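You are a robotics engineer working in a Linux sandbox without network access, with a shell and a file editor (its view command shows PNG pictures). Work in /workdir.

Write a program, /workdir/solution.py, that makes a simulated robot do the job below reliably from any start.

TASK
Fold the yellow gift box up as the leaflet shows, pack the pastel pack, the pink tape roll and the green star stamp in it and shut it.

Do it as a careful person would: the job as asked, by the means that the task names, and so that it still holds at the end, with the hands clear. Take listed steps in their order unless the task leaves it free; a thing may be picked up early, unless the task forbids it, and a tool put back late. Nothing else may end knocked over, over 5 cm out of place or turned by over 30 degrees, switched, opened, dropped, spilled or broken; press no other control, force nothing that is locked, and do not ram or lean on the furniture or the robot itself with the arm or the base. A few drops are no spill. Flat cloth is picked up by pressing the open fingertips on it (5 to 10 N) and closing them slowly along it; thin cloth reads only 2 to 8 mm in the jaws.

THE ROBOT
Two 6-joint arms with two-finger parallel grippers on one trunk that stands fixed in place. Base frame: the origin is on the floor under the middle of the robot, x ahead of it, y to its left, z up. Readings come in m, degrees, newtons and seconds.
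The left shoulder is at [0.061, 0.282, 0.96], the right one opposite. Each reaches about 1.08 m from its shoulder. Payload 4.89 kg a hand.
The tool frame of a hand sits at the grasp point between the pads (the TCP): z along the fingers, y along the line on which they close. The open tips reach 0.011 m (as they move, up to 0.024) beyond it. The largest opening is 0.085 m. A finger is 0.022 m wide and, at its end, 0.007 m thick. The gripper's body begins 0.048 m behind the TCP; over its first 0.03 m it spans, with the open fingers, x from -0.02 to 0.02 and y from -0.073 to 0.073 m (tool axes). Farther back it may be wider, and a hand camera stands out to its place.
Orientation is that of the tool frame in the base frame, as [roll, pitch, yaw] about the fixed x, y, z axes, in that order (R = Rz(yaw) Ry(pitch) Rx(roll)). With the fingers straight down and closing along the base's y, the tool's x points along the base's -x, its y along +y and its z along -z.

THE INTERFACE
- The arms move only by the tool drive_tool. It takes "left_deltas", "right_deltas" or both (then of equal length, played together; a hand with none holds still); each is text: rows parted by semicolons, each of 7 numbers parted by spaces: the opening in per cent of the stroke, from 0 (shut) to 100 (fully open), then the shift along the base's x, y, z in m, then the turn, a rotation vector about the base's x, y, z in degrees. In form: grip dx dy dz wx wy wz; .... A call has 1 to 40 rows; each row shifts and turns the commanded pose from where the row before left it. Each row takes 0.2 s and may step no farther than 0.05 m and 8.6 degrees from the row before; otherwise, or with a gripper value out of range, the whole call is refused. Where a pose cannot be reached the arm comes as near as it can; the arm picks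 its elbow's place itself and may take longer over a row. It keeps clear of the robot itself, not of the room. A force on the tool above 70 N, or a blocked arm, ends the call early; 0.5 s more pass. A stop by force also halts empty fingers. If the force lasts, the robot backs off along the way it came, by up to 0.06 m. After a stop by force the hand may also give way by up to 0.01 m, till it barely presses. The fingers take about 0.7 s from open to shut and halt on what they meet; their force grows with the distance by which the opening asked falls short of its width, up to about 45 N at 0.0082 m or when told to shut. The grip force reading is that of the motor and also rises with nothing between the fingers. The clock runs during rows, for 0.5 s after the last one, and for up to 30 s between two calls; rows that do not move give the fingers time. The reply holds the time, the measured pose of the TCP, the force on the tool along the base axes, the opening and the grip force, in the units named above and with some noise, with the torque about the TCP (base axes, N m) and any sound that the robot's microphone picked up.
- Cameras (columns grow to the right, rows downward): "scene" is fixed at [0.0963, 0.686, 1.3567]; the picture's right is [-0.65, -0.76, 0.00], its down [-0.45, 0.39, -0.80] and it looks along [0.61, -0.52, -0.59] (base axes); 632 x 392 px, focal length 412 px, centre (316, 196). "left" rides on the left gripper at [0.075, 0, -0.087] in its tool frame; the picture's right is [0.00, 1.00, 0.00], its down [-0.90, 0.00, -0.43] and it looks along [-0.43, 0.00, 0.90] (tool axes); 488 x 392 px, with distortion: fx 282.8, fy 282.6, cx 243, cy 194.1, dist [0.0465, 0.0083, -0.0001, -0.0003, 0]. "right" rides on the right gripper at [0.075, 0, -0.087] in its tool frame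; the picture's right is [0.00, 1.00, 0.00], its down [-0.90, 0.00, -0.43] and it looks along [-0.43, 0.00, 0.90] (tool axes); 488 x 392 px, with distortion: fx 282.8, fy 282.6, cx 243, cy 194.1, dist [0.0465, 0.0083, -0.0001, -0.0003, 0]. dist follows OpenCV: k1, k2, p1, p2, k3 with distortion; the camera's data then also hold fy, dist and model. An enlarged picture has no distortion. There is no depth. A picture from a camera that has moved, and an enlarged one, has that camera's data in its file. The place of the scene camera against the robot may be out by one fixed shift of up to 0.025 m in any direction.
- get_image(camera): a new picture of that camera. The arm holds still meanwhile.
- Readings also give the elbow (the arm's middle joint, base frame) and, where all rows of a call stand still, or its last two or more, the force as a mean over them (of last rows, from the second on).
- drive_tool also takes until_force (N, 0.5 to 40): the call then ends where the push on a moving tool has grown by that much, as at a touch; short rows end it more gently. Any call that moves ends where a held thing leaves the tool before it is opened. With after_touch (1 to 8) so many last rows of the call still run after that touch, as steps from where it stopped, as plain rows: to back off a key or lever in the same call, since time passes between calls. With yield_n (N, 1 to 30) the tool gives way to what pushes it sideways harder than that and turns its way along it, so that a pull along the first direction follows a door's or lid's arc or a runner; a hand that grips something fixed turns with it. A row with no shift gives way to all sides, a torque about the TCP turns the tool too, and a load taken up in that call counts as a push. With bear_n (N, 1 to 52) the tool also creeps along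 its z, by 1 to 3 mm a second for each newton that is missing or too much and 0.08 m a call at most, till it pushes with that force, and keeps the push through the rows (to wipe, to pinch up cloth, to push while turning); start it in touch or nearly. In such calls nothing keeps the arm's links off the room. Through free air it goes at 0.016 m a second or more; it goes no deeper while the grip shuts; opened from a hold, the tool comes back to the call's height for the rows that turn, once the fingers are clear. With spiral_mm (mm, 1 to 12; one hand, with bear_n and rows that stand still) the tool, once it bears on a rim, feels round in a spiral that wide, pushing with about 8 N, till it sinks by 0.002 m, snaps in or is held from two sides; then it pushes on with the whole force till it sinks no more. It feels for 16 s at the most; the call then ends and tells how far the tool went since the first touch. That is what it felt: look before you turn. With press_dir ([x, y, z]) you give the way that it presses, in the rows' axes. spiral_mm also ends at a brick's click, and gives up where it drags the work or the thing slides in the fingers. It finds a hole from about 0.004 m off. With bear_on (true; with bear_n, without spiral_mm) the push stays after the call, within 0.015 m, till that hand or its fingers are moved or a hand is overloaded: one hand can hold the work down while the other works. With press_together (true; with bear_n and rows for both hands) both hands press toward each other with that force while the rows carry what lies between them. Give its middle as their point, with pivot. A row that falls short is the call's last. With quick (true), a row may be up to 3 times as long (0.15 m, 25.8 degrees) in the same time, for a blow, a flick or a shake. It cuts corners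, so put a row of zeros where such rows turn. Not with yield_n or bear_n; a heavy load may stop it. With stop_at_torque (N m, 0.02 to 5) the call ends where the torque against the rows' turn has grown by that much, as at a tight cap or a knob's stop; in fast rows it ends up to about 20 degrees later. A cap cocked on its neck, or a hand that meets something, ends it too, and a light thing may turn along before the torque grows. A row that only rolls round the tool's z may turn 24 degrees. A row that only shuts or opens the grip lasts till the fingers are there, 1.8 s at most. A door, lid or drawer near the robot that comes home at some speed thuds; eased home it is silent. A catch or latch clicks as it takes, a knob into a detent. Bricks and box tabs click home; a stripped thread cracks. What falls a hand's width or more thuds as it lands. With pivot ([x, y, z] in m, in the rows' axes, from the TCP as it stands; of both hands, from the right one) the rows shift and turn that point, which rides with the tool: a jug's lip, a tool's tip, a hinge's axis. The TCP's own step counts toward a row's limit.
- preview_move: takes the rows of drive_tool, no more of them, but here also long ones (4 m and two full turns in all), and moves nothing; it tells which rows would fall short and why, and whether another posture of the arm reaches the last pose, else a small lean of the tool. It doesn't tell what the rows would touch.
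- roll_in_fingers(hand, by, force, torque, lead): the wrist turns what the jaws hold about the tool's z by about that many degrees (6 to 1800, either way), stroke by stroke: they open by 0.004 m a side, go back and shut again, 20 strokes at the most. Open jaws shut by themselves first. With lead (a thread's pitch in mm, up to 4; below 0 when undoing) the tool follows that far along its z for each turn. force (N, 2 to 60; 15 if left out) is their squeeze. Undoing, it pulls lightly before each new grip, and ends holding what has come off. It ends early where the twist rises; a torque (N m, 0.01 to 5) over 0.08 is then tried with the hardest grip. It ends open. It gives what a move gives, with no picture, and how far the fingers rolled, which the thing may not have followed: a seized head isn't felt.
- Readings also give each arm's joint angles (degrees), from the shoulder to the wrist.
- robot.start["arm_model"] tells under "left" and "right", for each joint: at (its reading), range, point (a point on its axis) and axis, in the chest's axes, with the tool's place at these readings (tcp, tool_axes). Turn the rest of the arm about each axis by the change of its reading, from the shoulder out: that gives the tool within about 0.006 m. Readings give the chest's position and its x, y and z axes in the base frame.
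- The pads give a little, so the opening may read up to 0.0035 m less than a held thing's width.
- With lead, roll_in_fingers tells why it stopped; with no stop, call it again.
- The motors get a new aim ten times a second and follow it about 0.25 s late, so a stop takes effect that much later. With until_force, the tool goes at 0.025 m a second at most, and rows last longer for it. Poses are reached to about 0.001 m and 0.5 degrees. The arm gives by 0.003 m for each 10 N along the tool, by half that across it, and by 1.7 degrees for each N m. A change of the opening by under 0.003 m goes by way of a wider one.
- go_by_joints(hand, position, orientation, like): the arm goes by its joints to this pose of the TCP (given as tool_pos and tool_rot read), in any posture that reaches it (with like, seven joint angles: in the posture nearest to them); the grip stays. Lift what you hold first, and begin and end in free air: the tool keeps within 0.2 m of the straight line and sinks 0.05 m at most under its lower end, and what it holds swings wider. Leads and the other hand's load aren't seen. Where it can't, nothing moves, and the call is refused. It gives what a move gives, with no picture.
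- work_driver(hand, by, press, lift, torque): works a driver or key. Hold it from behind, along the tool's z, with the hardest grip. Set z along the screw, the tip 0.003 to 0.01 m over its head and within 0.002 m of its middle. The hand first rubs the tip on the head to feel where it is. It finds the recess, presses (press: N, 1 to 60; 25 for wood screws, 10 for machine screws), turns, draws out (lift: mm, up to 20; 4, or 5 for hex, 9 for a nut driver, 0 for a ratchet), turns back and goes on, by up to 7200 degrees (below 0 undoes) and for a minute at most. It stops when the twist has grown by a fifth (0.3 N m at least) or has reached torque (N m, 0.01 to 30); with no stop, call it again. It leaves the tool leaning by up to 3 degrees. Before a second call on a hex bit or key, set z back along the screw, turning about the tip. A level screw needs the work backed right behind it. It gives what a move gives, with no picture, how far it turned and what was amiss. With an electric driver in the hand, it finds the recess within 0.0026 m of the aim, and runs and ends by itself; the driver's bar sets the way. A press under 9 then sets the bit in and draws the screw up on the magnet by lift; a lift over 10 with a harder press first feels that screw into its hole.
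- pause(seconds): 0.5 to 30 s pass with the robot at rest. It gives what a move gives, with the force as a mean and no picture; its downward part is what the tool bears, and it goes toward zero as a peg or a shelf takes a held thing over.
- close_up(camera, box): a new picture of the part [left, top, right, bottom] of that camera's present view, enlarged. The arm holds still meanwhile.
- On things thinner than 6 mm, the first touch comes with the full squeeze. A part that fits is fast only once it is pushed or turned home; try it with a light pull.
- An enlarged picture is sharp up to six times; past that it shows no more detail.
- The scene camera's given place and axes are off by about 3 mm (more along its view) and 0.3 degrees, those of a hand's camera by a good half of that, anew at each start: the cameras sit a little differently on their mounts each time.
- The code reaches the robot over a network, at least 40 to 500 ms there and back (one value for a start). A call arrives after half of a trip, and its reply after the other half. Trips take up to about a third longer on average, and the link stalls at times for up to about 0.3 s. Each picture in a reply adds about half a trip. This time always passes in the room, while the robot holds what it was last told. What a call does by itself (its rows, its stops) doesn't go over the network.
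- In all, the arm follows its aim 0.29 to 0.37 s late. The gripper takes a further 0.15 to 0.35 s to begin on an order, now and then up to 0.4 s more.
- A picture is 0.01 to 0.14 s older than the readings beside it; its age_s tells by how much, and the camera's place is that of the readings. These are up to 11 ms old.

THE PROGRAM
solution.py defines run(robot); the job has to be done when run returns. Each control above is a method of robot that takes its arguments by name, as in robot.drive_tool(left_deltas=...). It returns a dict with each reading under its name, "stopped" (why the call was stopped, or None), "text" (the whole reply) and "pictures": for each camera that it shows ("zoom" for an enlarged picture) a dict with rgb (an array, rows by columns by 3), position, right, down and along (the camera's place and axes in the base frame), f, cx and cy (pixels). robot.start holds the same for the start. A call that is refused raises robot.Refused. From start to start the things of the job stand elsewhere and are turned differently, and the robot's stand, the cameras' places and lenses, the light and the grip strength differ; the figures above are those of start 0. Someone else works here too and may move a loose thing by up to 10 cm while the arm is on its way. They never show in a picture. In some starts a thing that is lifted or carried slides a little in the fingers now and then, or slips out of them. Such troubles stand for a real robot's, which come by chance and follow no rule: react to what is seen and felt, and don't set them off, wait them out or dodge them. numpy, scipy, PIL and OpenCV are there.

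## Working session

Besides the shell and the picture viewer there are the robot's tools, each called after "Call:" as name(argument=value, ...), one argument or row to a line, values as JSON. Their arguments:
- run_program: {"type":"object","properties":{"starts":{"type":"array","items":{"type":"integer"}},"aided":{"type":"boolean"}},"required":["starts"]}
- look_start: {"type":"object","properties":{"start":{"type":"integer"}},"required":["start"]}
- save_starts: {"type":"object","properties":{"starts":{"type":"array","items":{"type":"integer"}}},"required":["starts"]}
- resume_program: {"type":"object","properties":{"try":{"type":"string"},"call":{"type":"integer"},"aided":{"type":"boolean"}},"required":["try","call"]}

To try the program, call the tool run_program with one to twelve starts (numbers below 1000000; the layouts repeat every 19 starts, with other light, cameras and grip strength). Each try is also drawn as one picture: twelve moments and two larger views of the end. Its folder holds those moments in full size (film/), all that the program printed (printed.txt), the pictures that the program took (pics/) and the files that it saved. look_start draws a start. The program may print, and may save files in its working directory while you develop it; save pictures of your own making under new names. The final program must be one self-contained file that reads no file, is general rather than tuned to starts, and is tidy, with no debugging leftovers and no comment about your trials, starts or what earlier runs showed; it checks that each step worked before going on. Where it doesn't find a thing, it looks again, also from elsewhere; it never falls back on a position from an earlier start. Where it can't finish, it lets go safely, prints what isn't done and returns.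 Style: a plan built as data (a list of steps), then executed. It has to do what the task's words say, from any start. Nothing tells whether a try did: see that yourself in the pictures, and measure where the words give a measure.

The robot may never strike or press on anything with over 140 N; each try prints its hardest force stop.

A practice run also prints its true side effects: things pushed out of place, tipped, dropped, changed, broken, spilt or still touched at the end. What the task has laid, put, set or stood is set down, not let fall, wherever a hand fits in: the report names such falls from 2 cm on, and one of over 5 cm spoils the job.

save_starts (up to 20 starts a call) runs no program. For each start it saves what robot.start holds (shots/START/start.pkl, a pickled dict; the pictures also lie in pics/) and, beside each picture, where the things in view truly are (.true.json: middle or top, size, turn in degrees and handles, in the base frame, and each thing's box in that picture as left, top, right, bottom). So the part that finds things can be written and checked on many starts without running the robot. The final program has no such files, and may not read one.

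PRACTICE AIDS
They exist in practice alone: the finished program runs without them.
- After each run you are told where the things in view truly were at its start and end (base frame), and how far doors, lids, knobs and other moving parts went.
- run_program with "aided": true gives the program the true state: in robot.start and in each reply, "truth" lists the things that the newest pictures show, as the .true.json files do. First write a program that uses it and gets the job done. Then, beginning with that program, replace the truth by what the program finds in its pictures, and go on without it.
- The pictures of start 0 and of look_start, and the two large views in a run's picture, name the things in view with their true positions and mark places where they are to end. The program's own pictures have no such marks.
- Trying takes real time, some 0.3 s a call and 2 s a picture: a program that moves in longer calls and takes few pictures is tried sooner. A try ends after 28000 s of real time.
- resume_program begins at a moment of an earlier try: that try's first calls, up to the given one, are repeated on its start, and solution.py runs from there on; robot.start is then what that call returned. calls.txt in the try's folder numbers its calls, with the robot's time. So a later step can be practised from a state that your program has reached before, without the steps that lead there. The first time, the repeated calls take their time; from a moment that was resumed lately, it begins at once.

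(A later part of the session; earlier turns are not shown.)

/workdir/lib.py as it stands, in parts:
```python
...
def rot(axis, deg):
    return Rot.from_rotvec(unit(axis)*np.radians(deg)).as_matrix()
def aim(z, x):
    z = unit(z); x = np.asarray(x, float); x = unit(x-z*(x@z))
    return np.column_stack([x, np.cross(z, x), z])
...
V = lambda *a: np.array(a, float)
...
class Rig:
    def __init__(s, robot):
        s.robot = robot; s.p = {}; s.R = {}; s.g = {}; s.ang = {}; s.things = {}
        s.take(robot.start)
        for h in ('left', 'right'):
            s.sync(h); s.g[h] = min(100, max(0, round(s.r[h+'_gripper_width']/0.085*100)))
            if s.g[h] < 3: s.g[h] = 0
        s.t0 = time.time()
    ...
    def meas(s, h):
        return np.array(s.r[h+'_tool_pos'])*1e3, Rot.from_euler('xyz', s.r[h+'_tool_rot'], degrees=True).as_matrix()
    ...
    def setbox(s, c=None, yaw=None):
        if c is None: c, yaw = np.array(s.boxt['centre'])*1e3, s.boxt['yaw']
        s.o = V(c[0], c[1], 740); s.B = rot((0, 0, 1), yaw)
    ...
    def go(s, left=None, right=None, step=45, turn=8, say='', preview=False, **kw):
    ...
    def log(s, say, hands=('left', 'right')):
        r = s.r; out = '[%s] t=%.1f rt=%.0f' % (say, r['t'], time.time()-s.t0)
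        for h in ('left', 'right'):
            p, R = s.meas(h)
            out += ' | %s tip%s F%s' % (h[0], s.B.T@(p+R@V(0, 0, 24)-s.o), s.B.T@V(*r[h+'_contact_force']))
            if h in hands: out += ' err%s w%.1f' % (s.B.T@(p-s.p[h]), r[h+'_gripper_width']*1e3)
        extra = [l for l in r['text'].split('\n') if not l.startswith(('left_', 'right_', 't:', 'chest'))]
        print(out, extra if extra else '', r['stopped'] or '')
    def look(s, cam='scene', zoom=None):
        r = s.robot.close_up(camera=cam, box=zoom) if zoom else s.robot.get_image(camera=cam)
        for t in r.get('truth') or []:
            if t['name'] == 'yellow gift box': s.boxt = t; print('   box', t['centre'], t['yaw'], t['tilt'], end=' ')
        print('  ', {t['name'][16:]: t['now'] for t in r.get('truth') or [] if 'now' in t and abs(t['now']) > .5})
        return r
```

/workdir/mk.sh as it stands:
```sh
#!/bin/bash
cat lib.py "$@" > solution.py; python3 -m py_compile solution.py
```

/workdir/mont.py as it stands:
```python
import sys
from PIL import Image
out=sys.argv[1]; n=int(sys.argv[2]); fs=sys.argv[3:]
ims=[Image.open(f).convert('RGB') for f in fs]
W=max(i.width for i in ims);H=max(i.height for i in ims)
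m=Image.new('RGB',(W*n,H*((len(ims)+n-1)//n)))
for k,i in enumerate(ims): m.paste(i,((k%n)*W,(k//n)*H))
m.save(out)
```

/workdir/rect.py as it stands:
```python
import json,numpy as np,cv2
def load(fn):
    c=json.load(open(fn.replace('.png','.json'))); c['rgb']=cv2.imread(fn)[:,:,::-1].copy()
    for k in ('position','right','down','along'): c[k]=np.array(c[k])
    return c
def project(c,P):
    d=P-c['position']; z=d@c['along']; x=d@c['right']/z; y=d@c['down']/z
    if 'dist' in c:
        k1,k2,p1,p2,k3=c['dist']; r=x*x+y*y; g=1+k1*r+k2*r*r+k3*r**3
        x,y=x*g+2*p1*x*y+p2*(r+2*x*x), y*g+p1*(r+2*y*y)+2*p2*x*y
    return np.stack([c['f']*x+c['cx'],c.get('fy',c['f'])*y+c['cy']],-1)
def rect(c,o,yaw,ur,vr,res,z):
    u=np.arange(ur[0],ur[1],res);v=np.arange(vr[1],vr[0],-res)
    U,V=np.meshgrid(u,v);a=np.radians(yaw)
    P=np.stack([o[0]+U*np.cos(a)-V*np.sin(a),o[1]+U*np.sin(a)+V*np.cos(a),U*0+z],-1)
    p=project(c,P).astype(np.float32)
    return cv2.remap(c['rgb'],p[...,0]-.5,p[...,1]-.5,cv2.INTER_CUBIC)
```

```bash
cd /workdir; d=$(ls -d runs/* | tail -1); cat $d/printed.txt; cat $d/calls.txt | cut -c1-150; ls $d/pics/*.png
```

```text
[approach] t=4.2 rt=5 | l tip[ -0.8 125.6  11.8] F[-0.1  0.6  0.2] err[-0.8  0.6 -0.2] w0.1 | r tip[-163.9  -48.8   10.5] F[ 0.9 -0.2  0.3] err[-0.9  1.3  0.5] w0.1 ["left joints allow a turn about the tool's z of: [170.0, -170.0]", "right joints allow a turn about the tool's z of: [220.0, -120.0]"] 
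t: 4.2
left_tool_pos: [0.6792, 0.3106, 0.7758]
left_tool_rot: [-179.9, 0.0, -180.0]
left_contact_force: [-0.1, 0.6, 0.2]
left_ft_torque: [-0.03, 0.01, -0.03]
left_gripper_width: 0.0001
left_gripper_force: 20.1
left_joint angles: [-2.3, 35.6, 0.0, 101.5, 137.2, 89.9, -2.4]
left_elbow: [0.3083, 0.4197, 1.3044]
right_tool_pos: [0.5161, 0.1363, 0.7745]
right_tool_rot: [180.0, -0.2, -90.1]
right_contact_force: [0.9, -0.2, 0.3]
right_ft_torque: [-0.02, -0.01, 0.02]
right_gripper_width: 0.0001
right_gripper_force: 20.0
right_joint angles: [40.0, 45.0, 0.0, 83.5, 128.4, 90.2, -49.9]
right_elbow: [0.2877, -0.224, 1.2629]
left joints allow a turn about the tool's z of: [170.0, -170.0]
right joints allow a turn about the tool's z of: [220.0, -120.0]
chest position: [-0.0001, -0.0, 0.9601]
chest axes: [[1.0, 0.0, -0.0001], [0.0, 1.0, 0.0], [0.0001, 0.0, 1.0]] [] ['stopped', 'text', 't', 'left_tool_pos', 'left_tool_rot', 'left_contact_force', 'left_ft_torque', 'left_gripper_width', 'left_gripper_force', 'left_joint angles', 'left_elbow', 'right_tool_pos', 'right_tool_rot', 'right_contact_force', 'right_ft_torque', 'right_gripper_width', 'right_gripper_force', 'right_joint angles', 'right_elbow', "left joints allow a turn about the tool's z of", "right joints allow a turn about the tool's z of", 'chest position', 'chest axes', 'truth', 'pictures']
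[touch] t=5.9 rt=7 | l tip[ -0.8 125.6   2.7] F[0.2 0.5 0.7] err[-0.8  0.6  5.7] w0.1 | r tip[-164.   -48.9   10.5] F[-0.2  0.6  0.1] ["left joints allow a turn about the tool's z of: [170.0, -170.0]", "stopped in row 1 (left hand): the force on the tool changed by as much as was asked; the commanded pose now lies on the row's line, as far along as the tool got"] stopped in row 1 (left hand): the force on the tool changed by as much as was asked; the commanded pose now lies on the row's line, as far along as the tool got
t: 5.9
left_tool_pos: [0.6792, 0.3106, 0.7667]
left_tool_rot: [-179.9, 0.0, -180.0]
left_contact_force: [0.2, 0.5, 0.7]
left_ft_torque: [-0.01, -0.05, -0.01]
left_gripper_width: 0.0001
left_gripper_force: 16.6
left_joint angles: [-2.3, 36.6, 0.0, 101.7, 138.3, 89.9, -2.4]
left_elbow: [0.3136, 0.4215, 1.3029]
right_tool_pos: [0.516, 0.1361, 0.7745]
right_tool_rot: [-179.9, -0.1, -90.1]
right_contact_force: [-0.2, 0.6, 0.1]
right_ft_torque: [-0.03, 0.03, -0.01]
right_gripper_width: 0.0001
right_gripper_force: 19.2
right_joint angles: [40.0, 44.9, 0.0, 83.6, 128.5, 90.2, -49.9]
right_elbow: [0.2877, -0.224, 1.2629]
left joints allow a turn about the tool's z of: [170.0, -170.0]
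chest position: [-0.0001, -0.0, 0.9601]
chest axes: [[1.0, 0.0, 0.0], [0.0, 1.0, 0.0], [0.0, 0.0, 1.0]]
stopped in row 1 (left hand): the force on the tool changed by as much as was asked; the commanded pose now lies on the row's line, as far along as the tool got
[bear] t=7.9 rt=11 | l tip[ -0.9 125.6   2.3] F[-6.2 -0.3 19.6] err[-0.1  0.  -0.4] w0.1 | r tip[-164.4  -49.1   10.8] F[ 0.8  0.8 -0.2] ["left joints allow a turn about the tool's z of: [170.0, -170.0]"] 
[table] t=10.3 rt=15 | l tip[ -0.8 125.6   2.3] F[-5.2  1.4 19.2] | r tip[-164.8  -49.3    0.1] F[ 0.9 -0.1 -0.4] err[-1.8  0.7  3.1] w0.1 ["right joints allow a turn about the tool's z of: [220.0, -120.0]", "stopped in row 7 (right hand): the force on the tool changed by as much as was asked; the commanded pose now lies on the row's line, as far along as the tool got"] stopped in row 7 (right hand): the force on the tool changed by as much as was asked; the commanded pose now lies on the row's line, as far along as the tool got
[still] t=12.0 rt=17 | l tip[ -0.8 125.6   2.3] F[-6.1 -0.2 19.9] | r tip[-164.7  -49.2    0.3] F[-0.2 -0.1  0.1] err[0.1 0.1 0.2] w0.1 ["right joints allow a turn about the tool's z of: [220.0, -120.0]"] 
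[up1] t=13.5 rt=20 | l tip[ -0.8 125.6   2.3] F[-4.6 -0.2 18.7] | r tip[-164.7  -49.2    0.3] F[ 0.3  0.3 -0.2] err[ 0.1  0.1 -0.8] w0.1 ["right joints allow a turn about the tool's z of: [220.0, -120.0]"] 
[edge] t=16.4 rt=25 | l tip[ -0.8 125.6   2.3] F[-5.4  0.7 19.9] | r tip[-156.1  -48.8    2.4] F[ 0.9 -0.9  1.8] err[-1.4  0.5  1.3] w0.1 ["right joints allow a turn about the tool's z of: [220.0, -120.0]", "stopped in row 10 (right hand): the force on the tool changed by as much as was asked; the commanded pose now lies on the row's line, as far along as the tool got"] stopped in row 10 (right hand): the force on the tool changed by as much as was asked; the commanded pose now lies on the row's line, as far along as the tool got
[still] t=18.0 rt=28 | l tip[ -0.8 125.6   2.3] F[-4.9 -0.2 19.3] | r tip[-156.1  -48.8    2.3] F[ 0.6 -0.4  4. ] err[ 0.   0.  -0.1] w0.1 ["right joints allow a turn about the tool's z of: [220.0, -120.0]"] 
   box [0.68, 0.185, 0.741] 0.0 0    {}
[lift10] t=20.2 rt=33 | l tip[ -0.8 125.6   2.3] F[-3.9  1.9 20.4] | r tip[-156.   -48.6    9.2] F[ 0.2  0.1 -0.1] err[-0.6  0.2 -2.1] w0.1 ["right joints allow a turn about the tool's z of: [220.0, -120.0]"] 
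   box [0.68, 0.185, 0.741] 0.0 0    {}
[lift25] t=22.6 rt=38 | l tip[ -0.7 125.6   2.3] F[-5.5  0.4 19.5] | r tip[-152.2  -48.9   22.4] F[ 0.3  0.1 -0.7] err[-0.8 -0.1 -1.6] w0.1 ["right joints allow a turn about the tool's z of: [220.0, -120.0]"] 
   box [0.68, 0.185, 0.741] 0.0 0    {}
[lift45] t=24.8 rt=43 | l tip[ -0.7 125.6   2.3] F[-5.2  0.1 20.7] | r tip[-141.8  -48.8   22.5] F[ 0.2 -0.1 -0.1] err[-0.5  0.  -1.5] w0.1 ["right joints allow a turn about the tool's z of: [220.0, -120.0]"] 
   box [0.68, 0.185, 0.741] 0.0 0    {}
1 4.2 s drive_tool
2 5.9 s drive_tool
3 7.9 s drive_tool
4 10.3 s drive_tool
5 12.0 s drive_tool
6 13.5 s drive_tool
7 16.4 s drive_tool
8 18.0 s drive_tool
9 18.3 s close_up
10 20.2 s drive_tool
11 20.6 s close_up
12 22.6 s drive_tool
13 22.9 s close_up
14 24.8 s drive_tool
15 25.1 s close_up
runs/003_start5/pics/000_left.png
runs/003_start5/pics/000_right.png
runs/003_start5/pics/000_scene.png
runs/003_start5/pics/012_zoom.png
runs/003_start5/pics/014_zoom.png
runs/003_start5/pics/016_zoom.png
runs/003_start5/pics/019_zoom.png
```

```bash
cd /workdir; d=$(ls -d runs/* | tail -1); python3 mont.py tmp/a.png 2 $d/pics/012_zoom.png $d/pics/016_zoom.png; python3 -c "
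from PIL import Image; print(Image.open('$d/film.png').size, Image.open('$d/film/05_'+__import__('os').listdir('$d/film')[0][3:] if 0 else '$d/film/00_0s.png').size)"
```

```text
(1280, 1000) (640, 400)
```

View /workdir/runs/003_start5/film.png

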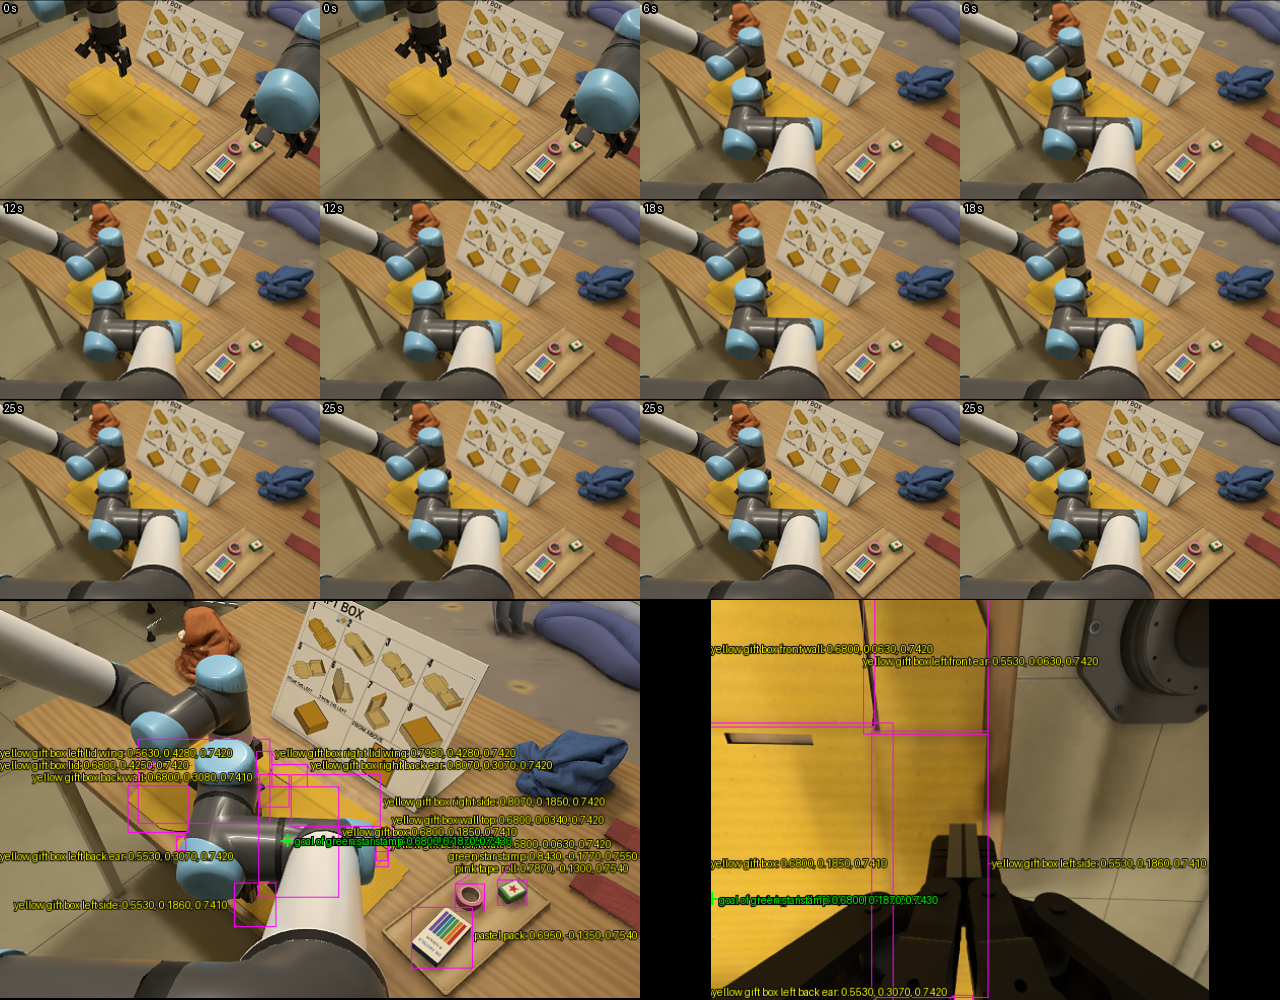

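```bash
cd /workdir; python3 - <<'E'
import re
s=open('lib.py').read()
s=s.replace("""        extra = [l for l in r['text'].split('\\n') if not l.startswith(('left_', 'right_', 't:', 'chest'))]
        print(out, extra if extra else '', r['stopped'] or '')""","""        extra = [l[:60] if 'as much as was asked' not in l else l[:17]+' TOUCH' for l in r['text'].split('\\n') if not l.startswith(('left_', 'right_', 't:', 'chest', 'left joints', 'right joints'))]
        if any('TOUCH' not in l for l in extra): extra = [l[:260] for l in r['text'].split('\\n') if not l.startswith(('left_', 'right_', 't:', 'chest', 'left joints', 'right joints'))]
        print(out, extra if extra else '')""")
s=s.replace("""        for h in ('left', 'right'):
            p, R = s.meas(h)
            out +=""","""        for h in hands:
            p, R = s.meas(h)
            out +=""")
s+='''    def still(s, h, n=3, **kw): return s.go(**{h: [(s.p[h], s.R[h], None)]*n}, **kw)
    def by(s, h, d, g=None, **kw): return s.go(**{h: [(s.p[h]+s.B@V(*d), s.R[h], g)]}, **kw)
'''
open('lib.py','w').write(s)
E
cat > ex/e2.py <<'E'
def run(robot):
    s=Rig(robot); s.setbox(); P=s.pose
    # side photo of the left gripper
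    for x in ((0,-1,0),(-1,0,0)):
        zr=rot((1,0,0),-25.5)@V(0,1,0)
        s.go(left=[P((-100,150,200),x=x if x[0] else (0,1,0),g=0)], right=[(s.o+V(-100,-120,330),aim(rot((1,0,0),25.5)@V(0,1,0),(0,0,1)),100)],say='photo')
        s.look('right',[123,100,363,292])
    s.go(left=[P((-100,150,200),x=(0,1,0),g=100)],say='open'); s.look('right',[123,100,363,292])
    s.go(left=[P((0,125,100),g=0),P((0,125,12))], right=[P((-163,-100,200),x=(0,-1,0),g=0)],say='approach')
    s.go(right=[P((-163,-50,100),x=(0,-1,0),g=0),P((-163,-50,8),x=(0,-1,0))])
    s.go(left=[P((0,125,-3))],until_force=3,say='touch')
    s.still('left',5,bear_n=20,bear_on=True,say='bear')
    s.go(right=[P((-163,-50,-3),x=(0,-1,0))],step=2,until_force=3,say='table')
    s.by('right',(0,0,-1.5),say='press')
    s.by('right',(10,0,0),step=1,until_force=7,say='edge')
    s.still('right',say='still')
    s.look('right')
    p0=s.p['right']; R=s.R['right']
    for a0,a1 in ((0,10),(10,25),(25,45)):
        s.go(right=[(p0+V(1+51*(1-np.cos(np.radians(a))),0,51*np.sin(np.radians(min(a,25)))),R,0) for a in np.linspace(a0,a1,5)[1:]],say='lift%d'%a1)
        s.look('right')
E
./mk.sh ex/e2.py; cat > last.sh <<'E'
#!/bin/bash
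d=$(ls -d /workdir/runs/* | tail -1); echo $d $(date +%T); cat $d/printed.txt; ls $d/pics/ | grep png | tr '\n' ' '
E
chmod +x last.sh
```

```text
(no output)
```

Call:
run_program(
  starts=[5],
  aided=true,
)

```text
start 5: the program ran to its end; ended at 35 s after 21 calls; force stops 0; side effects: none; picture: runs/004_start5/film.png
truly, at the start (base frame, m): yellow gift box middle [0.68, 0.185, 0.741], turned 0.0 degrees; pastel pack middle [0.695, -0.135, 0.754], turned 87.0 degrees; yellow gift box inside top [0.68, 0.187, 0.743], turned 0.0 degrees; pink tape roll middle [0.787, -0.13, 0.754], turned 81.0 degrees; green star stamp middle [0.843, -0.177, 0.755], turned 69.0 degrees; yellow gift box left side middle [0.553, 0.186, 0.741], turned to 0.0 degrees (shut 90.0, open 0.0); yellow gift box left back ear middle [0.553, 0.307, 0.741], turned to 0.0 degrees (shut 90.0, open 0.0); yellow gift box back wall middle [0.68, 0.308, 0.741], turned to -0.0 degrees (shut 90.0, open 0.0); wooden board middle [0.759, -0.145, 0.745], turned 81.0 degrees; yellow gift box left front ear middle [0.553, 0.063, 0.741], turned to -0.0 degrees (shut 90.0, open 0.0); yellow gift box front wall middle [0.68, 0.063, 0.741], turned to -0.0 degrees (shut 90.0, open 0.0); yellow gift box left lid wing middle [0.563, 0.428, 0.741], turned to 0.0 degrees (shut 90.0, open 0.0); yellow gift box lid middle [0.68, 0.425, 0.741], turned to 0.0 degrees (shut 90.0, open 0.0); yellow gift box right side middle [0.807, 0.185, 0.741], turned to 0.0 degrees (shut 90.0, open 0.0); yellow gift box right back ear middle [0.807, 0.307, 0.741], turned to 0.0 degrees (shut 90.0, open 0.0); yellow gift box wall top middle [0.68, 0.034, 0.741], turned to -0.0 degrees (shut 90.0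, open 0.0)
truly, at the end (base frame, m): yellow gift box middle [0.68, 0.185, 0.741], turned 0.0 degrees; pastel pack middle [0.695, -0.135, 0.754], turned 87.0 degrees; yellow gift box inside top [0.68, 0.187, 0.743], turned 0.0 degrees; pink tape roll middle [0.787, -0.13, 0.754], turned 81.0 degrees; yellow gift box left back ear middle [0.553, 0.307, 0.741], turned to 0.0 degrees (shut 90.0, open 0.0); yellow gift box back wall middle [0.68, 0.308, 0.741], turned to -0.0 degrees (shut 90.0, open 0.0); yellow gift box left lid wing middle [0.563, 0.428, 0.741], turned to 0.0 degrees (shut 90.0, open 0.0); yellow gift box lid middle [0.68, 0.425, 0.741], turned to 0.0 degrees (shut 90.0, open 0.0); yellow gift box left side middle [0.553, 0.186, 0.741], turned to 0.0 degrees (shut 90.0, open 0.0); yellow gift box right back ear middle [0.807, 0.307, 0.741], turned to 0.0 degrees (shut 90.0, open 0.0); yellow gift box lid flap middle [0.681, 0.537, 0.741], turned to 0.0 degrees (shut 90.0, open 0.0); yellow gift box right lid wing middle [0.797, 0.428, 0.741], turned to 0.0 degrees (shut 90.0, open 0.0); yellow gift box left front ear middle [0.553, 0.063, 0.741], turned to -0.0 degrees (shut 90.0, open 0.0); yellow gift box front wall middle [0.68, 0.063, 0.741], turned to -0.0 degrees (shut 90.0, open 0.0); yellow gift box wall top middle [0.68, 0.034, 0.741], turned to -0.0 degrees (shut 90.0, open 0.0); yellow gift box right side middle [0.807, 0.185, 0.741], turned to 0.0 degrees (shut 90.0, open 0.0)
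truly, parts that move: yellow gift box left side turns from 90 (shut) to 0 (open) degrees: 0 at the start, 0 to 0 on the way, 0 at the end; yellow gift box left back ear turns from 90 (shut) to 0 (open) degrees: 0 at the start, 0 to 0 on the way, 0 at the end; yellow gift box back wall turns from 90 (shut) to 0 (open) degrees: -0 at the start, -0 to -0 on the way, -0 at the end; yellow gift box left front ear turns from 90 (shut) to 0 (open) degrees: -0 at the start, -0 to -0 on the way, -0 at the end; yellow gift box front wall turns from 90 (shut) to 0 (open) degrees: -0 at the start, -0 to -0 on the way, -0 at the end; yellow gift box left lid wing turns from 90 (shut) to 0 (open) degrees: 0 at the start, 0 to 0 on the way, 0 at the end; yellow gift box lid turns from 90 (shut) to 0 (open) degrees: 0 at the start, 0 to 0 on the way, 0 at the end; yellow gift box right side turns from 90 (shut) to 0 (open) degrees: 0 at the start, 0 to 0 on the way, 0 at the end
[photo] t=4.2 rt=5 | l tip[-99.7 150.2 199. ] F[-0.8  0.3 -0.7] err[ 0.3  0.3 -1. ] w0.0 | r tip[ -97.  -118.7  335.5] F[-0.3 -0.3  0.5] err[  5.7 -21.3  -2.1] w85.3 ['right hand out of reach, approached as far as the arm can: row 16 (row 16: joint 4 at its end (1 is at the shoulder); short by 0.005 m and 2.0 degrees)']
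   box [0.68, 0.185, 0.741] 0.0 0    {}
[photo] t=8.1 rt=12 | l tip[-99.6 150.2 199. ] F[-0.6  0.6 -0.3] err[ 0.3  0.2 -1. ] w0.0 | r tip[ -97.  -118.6  335.5] F[-0.6 -0.4 -0.4] err[  5.7 -21.2  -2.1] w85.3 
   box [0.68, 0.185, 0.741] 0.0 0    {}
[open] t=12.0 rt=17 | l tip[-99.4 149.9 199.5] F[ 0.8 -0.2  0.4] err[ 0.6 -0.1 -0.5] w85.1 
   box [0.68, 0.185, 0.741] 0.0 0    {}
[approach] t=14.3 rt=21 | l tip[-91.7 148.2 191. ] F[-0.1  0.6 -0.2] err[-91.6  23.2 179. ] w0.0 | r tip[ -97.7 -119.2  334.7] F[ 0.1  0.  -0.2] err[ 68.  -41.7 102.9] w0.1 ['right hand out of reach, approached as far as the arm can: row 1 (row 1: joint 4 at its end (1 is at the shoulder); short by 0.005 m and 7.0 degrees)']
[] t=15.8 rt=24 | r tip[ -98.6 -105.2  301. ] F[0.7 0.  0.7] err[ 67.3 -77.7 261.2] w0.1 ['right hand out of reach, approached as far as the arm can: row 2 (row 2: joint 4 at its end (1 is at the shoulder); short by 0.037 m and 1.0 degrees)']
[touch] t=17.3 rt=26 | l tip[-91.5 148.  176.3] F[-0.5  0.6  0.1] err[-91.4  23.  179.3] w0.0 
[bear] t=19.3 rt=29 | l tip[-91.8 147.9 145.8] F[-0.2 -0.2  0.7] err[ -0.3  -0.1 -30.5] w0.0 
[table] t=21.5 rt=31 | r tip[ -98.7 -105.3  290.1] F[ 0.2 -0.2 -0.1] err[ 67.2 -77.8 261.3] w0.1 
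[press] t=22.7 rt=34 | r tip[ -98.5 -105.3  289.3] F[0.5 0.4 0.3] err[0.2 0.  0.7] w0.1 
[edge] t=25.6 rt=38 | r tip[ -88.  -105.   288.8] F[-0.1  0.7  0.3] err[0.7 0.3 0.2] w0.1 
[still] t=27.2 rt=40 | r tip[ -88.1 -105.   288.8] F[0.  0.2 0.6] err[-0.1  0.   0. ] w0.1 
   box [0.68, 0.185, 0.741] 0.0 0    {}
[lift10] t=29.6 rt=45 | r tip[ -86.5 -105.9  296.6] F[ 0.1 -0.7 -0.1] err[-0.3 -0.9 -1.1] w0.1 
   box [0.68, 0.185, 0.741] 0.0 0    {}
[lift25] t=31.7 rt=48 | r tip[ -86.  -106.5  302.6] F[ 0.4 -0.6 -0.4] err[-3.6 -1.5 -7.8] w0.1 ['right hand out of reach, approached as far as the arm can: row 3 (row 3: joint 4 at its end (1 is at the shoulder); short by 0.005 m and 1.0 degrees)']
   box [0.68, 0.185, 0.741] 0.0 0    {}
[lift45] t=34.1 rt=52 | r tip[ -76.7 -107.8  302.4] F[-0.2 -0.5  0.2] err[-4.4 -2.8 -8. ] w0.1 
   box [0.68, 0.185, 0.741] 0.0 0    {}
```

```bash
cd /workdir; ./last.sh; d=$(ls -d runs/* | tail -1); python3 mont.py tmp/a.png 4 $(ls $d/pics/*.png | tail -n +4)
```

```text
/workdir/runs/004_start5 00:33:38
[photo] t=4.2 rt=5 | l tip[-99.7 150.2 199. ] F[-0.8  0.3 -0.7] err[ 0.3  0.3 -1. ] w0.0 | r tip[ -97.  -118.7  335.5] F[-0.3 -0.3  0.5] err[  5.7 -21.3  -2.1] w85.3 ['right hand out of reach, approached as far as the arm can: row 16 (row 16: joint 4 at its end (1 is at the shoulder); short by 0.005 m and 2.0 degrees)']
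   box [0.68, 0.185, 0.741] 0.0 0    {}
[photo] t=8.1 rt=12 | l tip[-99.6 150.2 199. ] F[-0.6  0.6 -0.3] err[ 0.3  0.2 -1. ] w0.0 | r tip[ -97.  -118.6  335.5] F[-0.6 -0.4 -0.4] err[  5.7 -21.2  -2.1] w85.3 
   box [0.68, 0.185, 0.741] 0.0 0    {}
[open] t=12.0 rt=17 | l tip[-99.4 149.9 199.5] F[ 0.8 -0.2  0.4] err[ 0.6 -0.1 -0.5] w85.1 
   box [0.68, 0.185, 0.741] 0.0 0    {}
[approach] t=14.3 rt=21 | l tip[-91.7 148.2 191. ] F[-0.1  0.6 -0.2] err[-91.6  23.2 179. ] w0.0 | r tip[ -97.7 -119.2  334.7] F[ 0.1  0.  -0.2] err[ 68.  -41.7 102.9] w0.1 ['right hand out of reach, approached as far as the arm can: row 1 (row 1: joint 4 at its end (1 is at the shoulder); short by 0.005 m and 7.0 degrees)']
[] t=15.8 rt=24 | r tip[ -98.6 -105.2  301. ] F[0.7 0.  0.7] err[ 67.3 -77.7 261.2] w0.1 ['right hand out of reach, approached as far as the arm can: row 2 (row 2: joint 4 at its end (1 is at the shoulder); short by 0.037 m and 1.0 degrees)']
[touch] t=17.3 rt=26 | l tip[-91.5 148.  176.3] F[-0.5  0.6  0.1] err[-91.4  23.  179.3] w0.0 
[bear] t=19.3 rt=29 | l tip[-91.8 147.9 145.8] F[-0.2 -0.2  0.7] err[ -0.3  -0.1 -30.5] w0.0 
[table] t=21.5 rt=31 | r tip[ -98.7 -105.3  290.1] F[ 0.2 -0.2 -0.1] err[ 67.2 -77.8 261.3] w0.1 
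[press] t=22.7 rt=34 | r tip[ -98.5 -105.3  289.3] F[0.5 0.4 0.3] err[0.2 0.  0.7] w0.1 
[edge] t=25.6 rt=38 | r tip[ -88.  -105.   288.8] F[-0.1  0.7  0.3] err[0.7 0.3 0.2] w0.1 
[still] t=27.2 rt=40 | r tip[ -88.1 -105.   288.8] F[0.  0.2 0.6] err[-0.1  0.   0. ] w0.1 
   box [0.68, 0.185, 0.741] 0.0 0    {}
[lift10] t=29.6 rt=45 | r tip[ -86.5 -105.9  296.6] F[ 0.1 -0.7 -0.1] err[-0.3 -0.9 -1.1] w0.1 
   box [0.68, 0.185, 0.741] 0.0 0    {}
[lift25] t=31.7 rt=48 | r tip[ -86.  -106.5  302.6] F[ 0.4 -0.6 -0.4] err[-3.6 -1.5 -7.8] w0.1 ['right hand out of reach, approached as far as the arm can: row 3 (row 3: joint 4 at its end (1 is at the shoulder); short by 0.005 m and 1.0 degrees)']
   box [0.68, 0.185, 0.741] 0.0 0    {}
[lift45] t=34.1 rt=52 | r tip[ -76.7 -107.8  302.4] F[-0.2 -0.5  0.2] err[-4.4 -2.8 -8. ] w0.1 
   box [0.68, 0.185, 0.741] 0.0 0    {}
000_left.png 000_right.png 000_scene.png 002_zoom.png 005_zoom.png 007_zoom.png 019_right.png 021_right.png 023_right.png 026_right.png 
```

View /workdir/tmp/a.png

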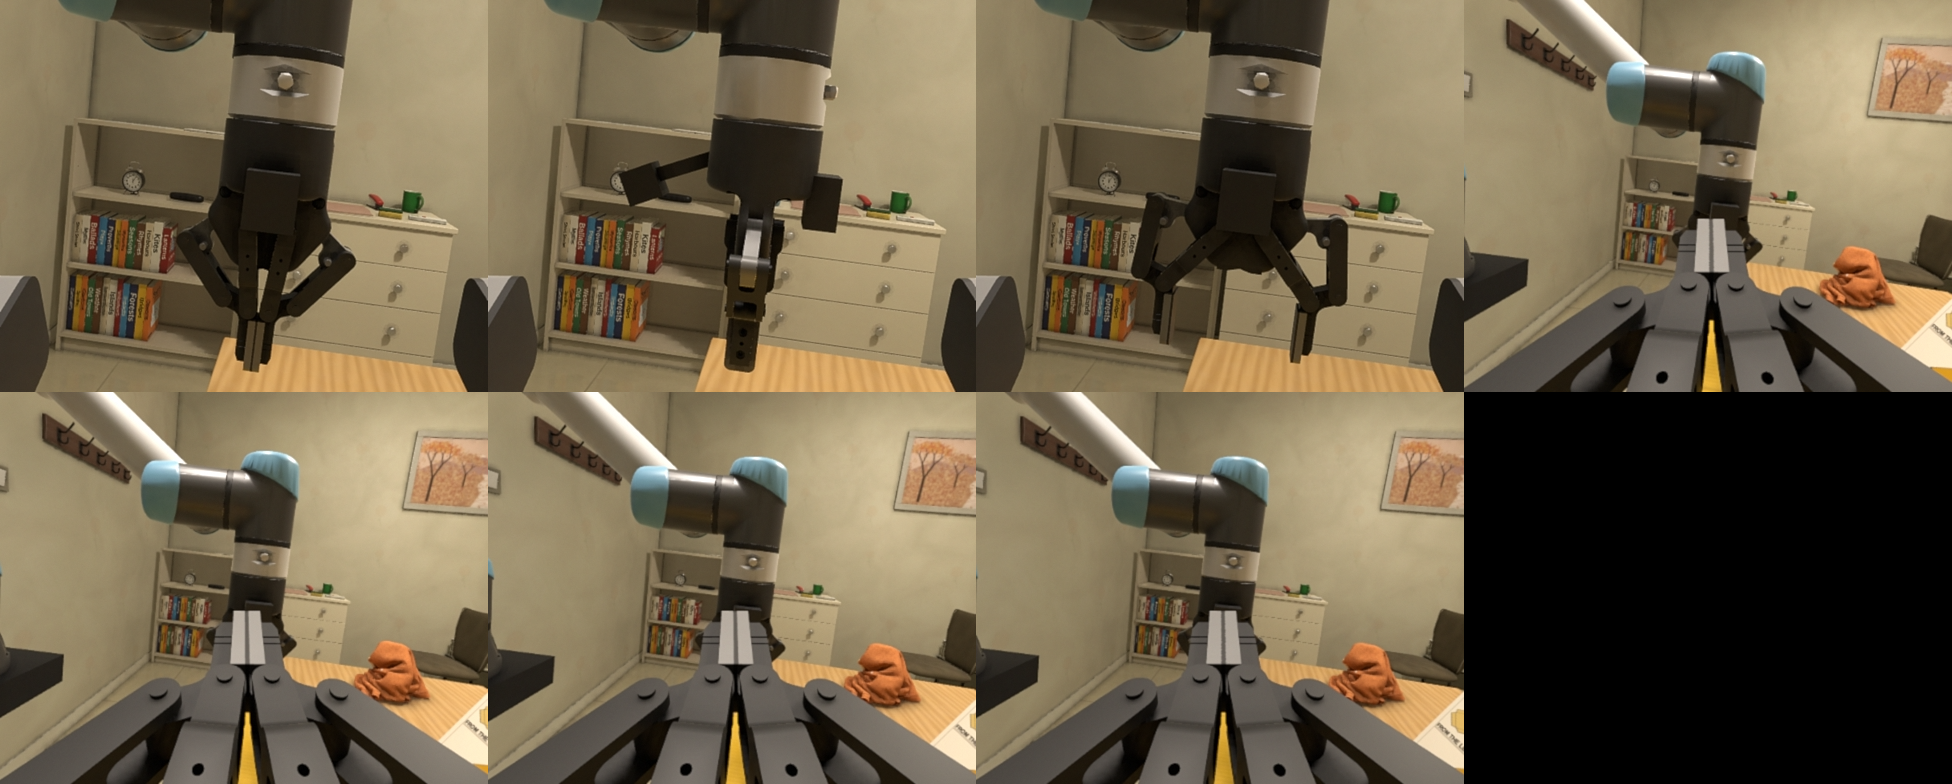

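```bash
cd /workdir; python3 - <<'E'
from rect import *
d='runs/004_start5/pics/'
ims=[]
for f,plane in (('002_zoom',0),('005_zoom',1),('007_zoom',0)):
    c=load(d+f+'.png')
    tcp=np.array([.68-.0997,.185+.1502,.74+.199+.024])
    u=np.arange(-.1,.1,.00033);w=np.arange(.17,-.035,-.00033)
    U,W=np.meshgrid(u,w)
    P=tcp+np.stack([U,U*0-(0.011 if plane==0 else 0.0),W],-1)
    p=project(c,P).astype(np.float32)
    im=cv2.remap(c['rgb'],p[...,0]-.5,p[...,1]-.5,cv2.INTER_CUBIC)
    im=(255*(im/255.)**.5).astype(np.uint8).copy()
    for k in range(-10,11,2):
        x=int((k/100+.1)/.00033); cv2.line(im,(x,0),(x,im.shape[0]),(0,0,255),1) if k%4==0 else 0; cv2.putText(im,str(k*10),(x-8,12),0,.35,(255,0,0))
    for k in range(-2,17,2):
        y=int((.17-k/100)/.00033); cv2.line(im,(0,y),(im.shape[1],y),(0,0,255),1) if k%4==0 else 0; cv2.putText(im,str(-k*10),(2,y),0,.35,(255,0,0))
    ims.append(im)
cv2.imwrite('tmp/a.png',np.hstack(ims)[:,:,::-1])
E
```

```text
(no output)
```

View /workdir/tmp/a.png

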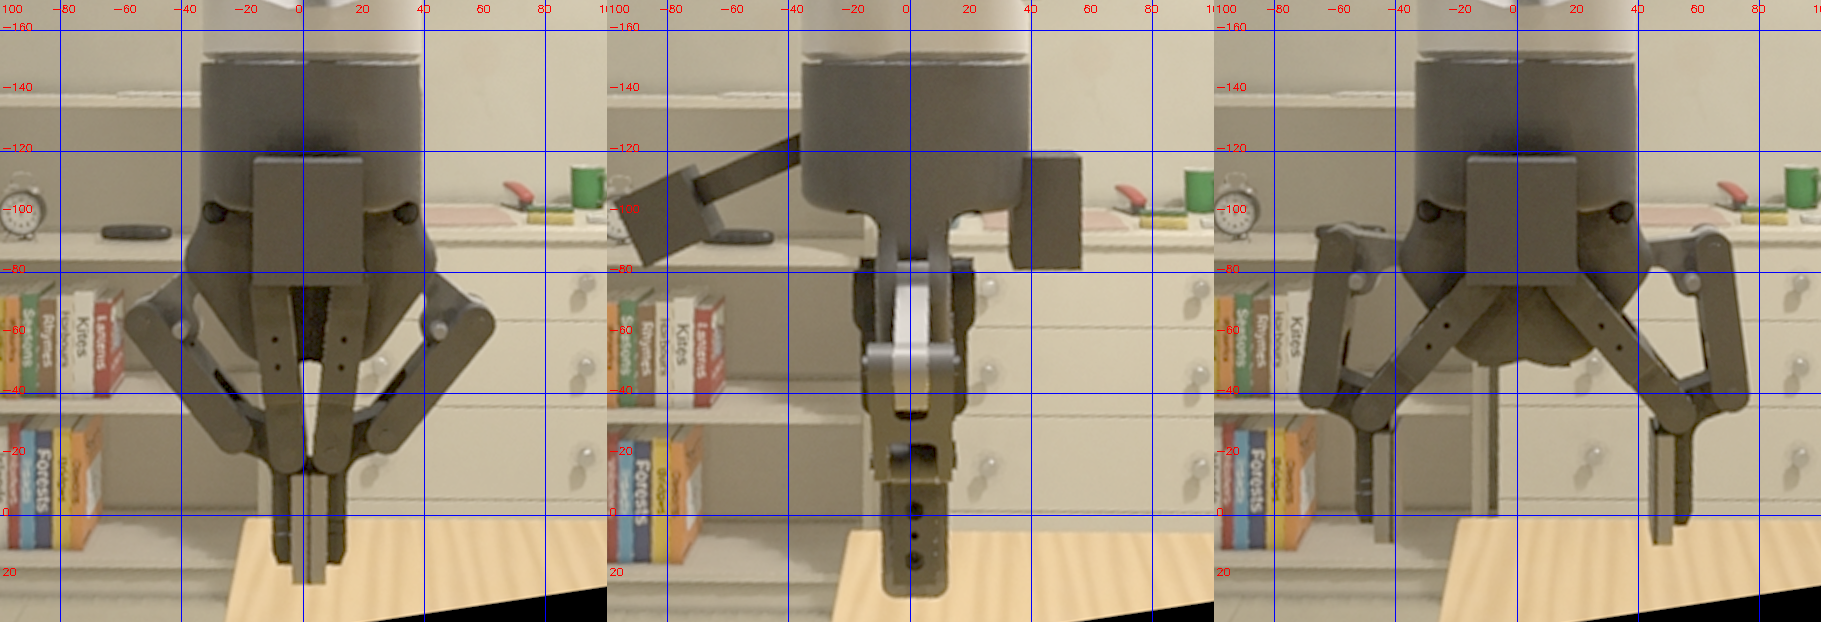

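```bash
cd /workdir
cat > kin.py <<'E'
import numpy as np, pickle
from scipy.spatial.transform import Rotation as Rot
class Arm:
    def __init__(s, m, chest=(0,0,960)):
        k=[0,1,3,4,5,6]
        s.at=np.array(m['at'])[k]; s.lim=np.array(m['range'])[k]
        s.pt=np.array(m['point'])[k]*1e3+chest; s.ax=np.array(m['axis'])[k]; s.ax/=np.linalg.norm(s.ax,axis=1)[:,None]
        s.tcp=np.array(m['tcp'])*1e3+chest; s.R0=np.array(m['tool_axes']).T
    def fk(s,q):
        R=np.eye(3);t=np.zeros(3);P=[];A=[]
        Rs=Rot.from_rotvec(s.ax*np.radians(q-s.at)[:,None]).as_matrix()
        for i in range(6):
            P.append(R@s.pt[i]+t);A.append(R@s.ax[i])
            t=t+R@(s.pt[i]-Rs[i]@s.pt[i]);R=R@Rs[i]
        return R@s.tcp+t,R@s.R0,np.array(P),np.array(A)
    def ik(s,p,R,q,n=30):
        q=np.array(q,float)
        for _ in range(n):
            p0,R0,P,A=s.fk(q)
            e=np.r_[(p-p0)/300,Rot.from_matrix(R@R0.T).as_rotvec()]
            if np.linalg.norm(e)<3e-4: return q,True
            J=np.vstack([np.cross(A,p0-P).T/300,A.T])
            d=np.degrees(np.linalg.solve(J.T@J+1e-3*np.eye(6),J.T@e))
            d*=min(1,15/np.abs(d).max())
            q=np.clip(q+d,s.lim[:,0],s.lim[:,1])
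        return q,False
def arms(n=5):
    st=pickle.load(open(f'/workdir/shots/{n}/start.pkl','rb'))
    return {h:Arm(st['arm_model'][h]) for h in ('left','right')}
if __name__=='__main__':
    np.set_printoptions(precision=1,suppress=True)
    A=arms()
    print(A['right'].fk(np.array([40,45,83.5,128.4,90.2,-49.9]))[:3])
    print(A['left'].fk(np.array([-2.3,35.6,101.5,137.2,89.9,-2.4]))[:3])
    from lib import aim
    for h in A:
      for tilt,zz in (('vert',(0,0,-1)),('out30',(.5,0,-.87)),('in20',(-.34,0,-.94))):
        out=[]
        for y in (-100,0,100,200,300,400,500):
            q=A[h].at;best=0
            for x in range(500,1200,10):
                q,ok=A[h].ik(np.array([x,y,764.]),aim(zz,(-1,0,0)),q,60)
                if ok and q[2]>15: best=x
                elif best: break
            out.append(best)
        print(h,tilt,out)
E
python3 kin.py
cat > ex/e2.py <<'E'
def run(robot):
    s=Rig(robot); s.setbox(); P=s.pose
    s.go(left=[P((0,125,100),g=0),P((0,125,8))], right=[P((-163,-50,200),x=(0,-1,0),g=0),P((-163,-50,6),x=(0,-1,0))],say='approach')
    s.go(left=[P((0,125,-3))],until_force=3,say='touch')
    s.still('left',5,bear_n=20,bear_on=True,say='bear')
    s.go(right=[P((-163,-50,-3),x=(0,-1,0))],step=2,until_force=3,say='table')
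    s.by('right',(0,0,-1.5),say='press')
    s.by('right',(10,0,0),step=1,until_force=7,say='edge')
    s.still('right',say='still')
    s.look('right')
    p0=s.p['right']; R=s.R['right']
    for a0,a1 in ((0,10),(10,25),(25,45)):
        s.go(right=[(p0+V(1+51*(1-np.cos(np.radians(a))),0,51*np.sin(np.radians(min(a,25)))),R,0) for a in np.linspace(a0,a1,5)[1:]],say='lift%d'%a1)
        s.look('right')
E
./mk.sh ex/e2.py
```

```text
(array([515.9, 136.4, 774.2]), array([[-0., -1.,  0.],
       [-1.,  0., -0.],
       [ 0., -0., -1.]]), array([[  60. , -420. ,  960. ],
       [ -28.7, -314.3,  960. ],
       [ 285.7, -221.5, 1260.5],
       [ 520.7,  -24.3, 1016.5],
       [ 439.1,   73. , 1016.5],
       [ 515.8,  136.9,  916.3]]))
(array([679.5, 310.3, 776.5]), array([[-1.,  0.,  0.],
       [ 0.,  1., -0.],
       [-0., -0., -1.]]), array([[  60. ,  420. ,  960. ],
       [  65.5,  282.1,  960. ],
       [ 307.5,  422.9, 1305.6],
       [ 574.1,  433.6, 1018.4],
       [ 579.2,  306.8, 1018.4],
       [ 679.3,  310.6,  918.5]]))
left vert [810, 870, 920, 950, 970, 970, 970]
left out30 [920, 980, 1020, 1050, 1070, 1080, 1080]
left in20 [720, 780, 830, 860, 880, 880, 880]
right vert [920, 870, 810, 730, 630, 0, 0]
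right out30 [1020, 980, 920, 840, 740, 580, 0]
right in20 [830, 780, 720, 640, 540, 0, 0]
```

Call:
run_program(
  starts=[5],
  aided=true,
)

```text
start 5: the program ran to its end; ended at 22 s after 14 calls; force stops 0; side effects: gift box back is still touched; picture: runs/005_start5/film.png
truly, at the start (base frame, m): yellow gift box middle [0.68, 0.185, 0.741], turned 0.0 degrees; pastel pack middle [0.695, -0.135, 0.754], turned 87.0 degrees; yellow gift box inside top [0.68, 0.187, 0.743], turned 0.0 degrees; pink tape roll middle [0.787, -0.13, 0.754], turned 81.0 degrees; green star stamp middle [0.843, -0.177, 0.755], turned 69.0 degrees; yellow gift box left side middle [0.553, 0.186, 0.741], turned to 0.0 degrees (shut 90.0, open 0.0); yellow gift box left back ear middle [0.553, 0.307, 0.741], turned to 0.0 degrees (shut 90.0, open 0.0); yellow gift box back wall middle [0.68, 0.308, 0.741], turned to -0.0 degrees (shut 90.0, open 0.0); wooden board middle [0.759, -0.145, 0.745], turned 81.0 degrees; yellow gift box left front ear middle [0.553, 0.063, 0.741], turned to -0.0 degrees (shut 90.0, open 0.0); yellow gift box front wall middle [0.68, 0.063, 0.741], turned to -0.0 degrees (shut 90.0, open 0.0); yellow gift box left lid wing middle [0.563, 0.428, 0.741], turned to 0.0 degrees (shut 90.0, open 0.0); yellow gift box lid middle [0.68, 0.425, 0.741], turned to 0.0 degrees (shut 90.0, open 0.0); yellow gift box right side middle [0.807, 0.185, 0.741], turned to 0.0 degrees (shut 90.0, open 0.0); yellow gift box right back ear middle [0.807, 0.307, 0.741], turned to 0.0 degrees (shut 90.0, open 0.0); yellow gift box wall top middle [0.68, 0.034, 0.741], turned to -0.0 degrees (shut 90.0, open 0.0)
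truly, at the end (base frame, m): yellow gift box middle [0.68, 0.185, 0.741], turned 0.0 degrees; pastel pack middle [0.695, -0.135, 0.754], turned 87.0 degrees; yellow gift box inside top [0.68, 0.187, 0.743], turned 0.0 degrees; pink tape roll middle [0.787, -0.13, 0.754], turned 81.0 degrees; green star stamp middle [0.843, -0.177, 0.755], turned 69.0 degrees; yellow gift box back wall middle [0.68, 0.308, 0.741], turned to -0.0 degrees (shut 90.0, open 0.0); yellow gift box left side middle [0.553, 0.186, 0.742], turned to 0.0 degrees (shut 90.0, open 0.0); yellow gift box left front ear middle [0.553, 0.063, 0.742], turned to -0.0 degrees (shut 90.0, open 0.0); yellow gift box lid middle [0.68, 0.425, 0.742], turned to 0.1 degrees (shut 90.0, open 0.0); yellow gift box left back ear middle [0.553, 0.307, 0.742], turned to 0.0 degrees (shut 90.0, open 0.0); yellow gift box right back ear middle [0.807, 0.307, 0.742], turned to 0.0 degrees (shut 90.0, open 0.0); yellow gift box front wall middle [0.68, 0.063, 0.742], turned to -0.0 degrees (shut 90.0, open 0.0); yellow gift box left lid wing middle [0.563, 0.428, 0.742], turned to 0.0 degrees (shut 90.0, open 0.0); yellow gift box right lid wing middle [0.798, 0.428, 0.742], turned to 0.0 degrees (shut 90.0, open 0.0); yellow gift box right side middle [0.807, 0.185, 0.742], turned to 0.0 degrees (shut 90.0, open 0.0); yellow gift box wall top middle [0.68, 0.034, 0.742], turned to -0.0 degrees (shut 90.0, open 0.0)
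truly, parts that move: yellow gift box left side turns from 90 (shut) to 0 (open) degrees: 0 at the start, 0 to 0 on the way, 0 at the end; yellow gift box left back ear turns from 90 (shut) to 0 (open) degrees: 0 at the start, 0 to 0 on the way, 0 at the end; yellow gift box back wall turns from 90 (shut) to 0 (open) degrees: -0 at the start, -0 to -0 on the way, -0 at the end; yellow gift box left front ear turns from 90 (shut) to 0 (open) degrees: -0 at the start, -0 to -0 on the way, -0 at the end; yellow gift box front wall turns from 90 (shut) to 0 (open) degrees: -0 at the start, -0 to -0 on the way, -0 at the end; yellow gift box left lid wing turns from 90 (shut) to 0 (open) degrees: 0 at the start, 0 to 0 on the way, 0 at the end; yellow gift box lid turns from 90 (shut) to 0 (open) degrees: 0 at the start, 0 to 0.1 on the way, 0.1 at the end; yellow gift box right side turns from 90 (shut) to 0 (open) degrees: 0 at the start, 0 to 0 on the way, 0 at the end
[approach] t=4.2 rt=6 | l tip[ -0.4 125.3   7.8] F[-0.1  0.6  0.2] err[-0.4  0.3 -0.2] w0.1 | r tip[-164.1  -48.8    6.6] F[ 0.8 -0.3  0.3] err[-1.1  1.3  0.6] w0.1 
[touch] t=5.8 rt=8 | l tip[ -0.4 125.3   2.7] F[0.  0.5 1. ] err[-0.4  0.3  5.7] w0.1 ['stopped in row 1  TOUCH']
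[bear] t=7.7 rt=13 | l tip[ -0.4 125.3   2.3] F[-5.8 -0.2 18.1] err[ 0.   0.  -0.4] w0.1 
[table] t=9.8 rt=17 | r tip[-165.1  -48.7   -0.1] F[-0.8 -0.7  0.4] err[-2.1  1.4  2.9] w0.1 ['stopped in row 5  TOUCH']
[press] t=11.0 rt=19 | r tip[-164.3  -48.7   -0.2] F[-1.4  0.1  2.4] err[ 0.8 -0.1  1.4] w0.1 
[edge] t=13.3 rt=24 | r tip[-159.7  -48.7   -0.1] F[1.4 0.4 1.7] err[-4.6 -0.1  1.5] w0.1 ['stopped in row 7  TOUCH']
[still] t=14.8 rt=26 | r tip[-160.   -48.7   -0.1] F[ 1.3 -0.9  3.8] err[-0.3  0.   0. ] w0.1 
   box [0.68, 0.185, 0.741] 0.0 0    {}
[lift10] t=17.2 rt=32 | r tip[-158.8  -49.5    7.1] F[-0.1  1.3  1.6] err[-0.9 -0.8 -1.7] w0.1 
   box [0.68, 0.185, 0.741] 0.0 0    {}
[lift25] t=19.4 rt=38 | r tip[-154.3  -48.8   19.6] F[ 0.2 -0.2 -0.1] err[-0.4 -0.1 -1.9] w0.1 
   box [0.68, 0.185, 0.741] 0.0 0    {}
[lift45] t=21.7 rt=43 | r tip[-144.5  -49.    19.9] F[-0.1 -0.1 -0.1] err[-0.7 -0.2 -1.6] w0.1 
   box [0.68, 0.185, 0.741] 0.0 0    {}
```

```bash
cd /workdir; cat > ex/e3.py <<'E'
def run(robot):
    s=Rig(robot); s.setbox((680,185),0); P=s.pose
    s.still('right',8,bear_n=8,press_dir=[1,0,0],say='bear side')
    s.by('right',(0,0,4),step=.7,bear_n=8,press_dir=[1,0,0],say='up4')
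    s.look('right')
    s.by('right',(0,0,6),step=1.5,bear_n=6,press_dir=[1,0,0],say='up10')
    s.look('right')
    s.by('right',(6,0,6),step=1.5,say='more')
    s.look('right')
E
./mk.sh ex/e3.py; cat runs/005_start5/calls.txt | head -8
```

```text
1 4.2 s drive_tool
2 5.8 s drive_tool
3 7.7 s drive_tool
4 9.8 s drive_tool
5 11.0 s drive_tool
6 13.3 s drive_tool
7 14.8 s drive_tool
8 15.2 s get_image
```

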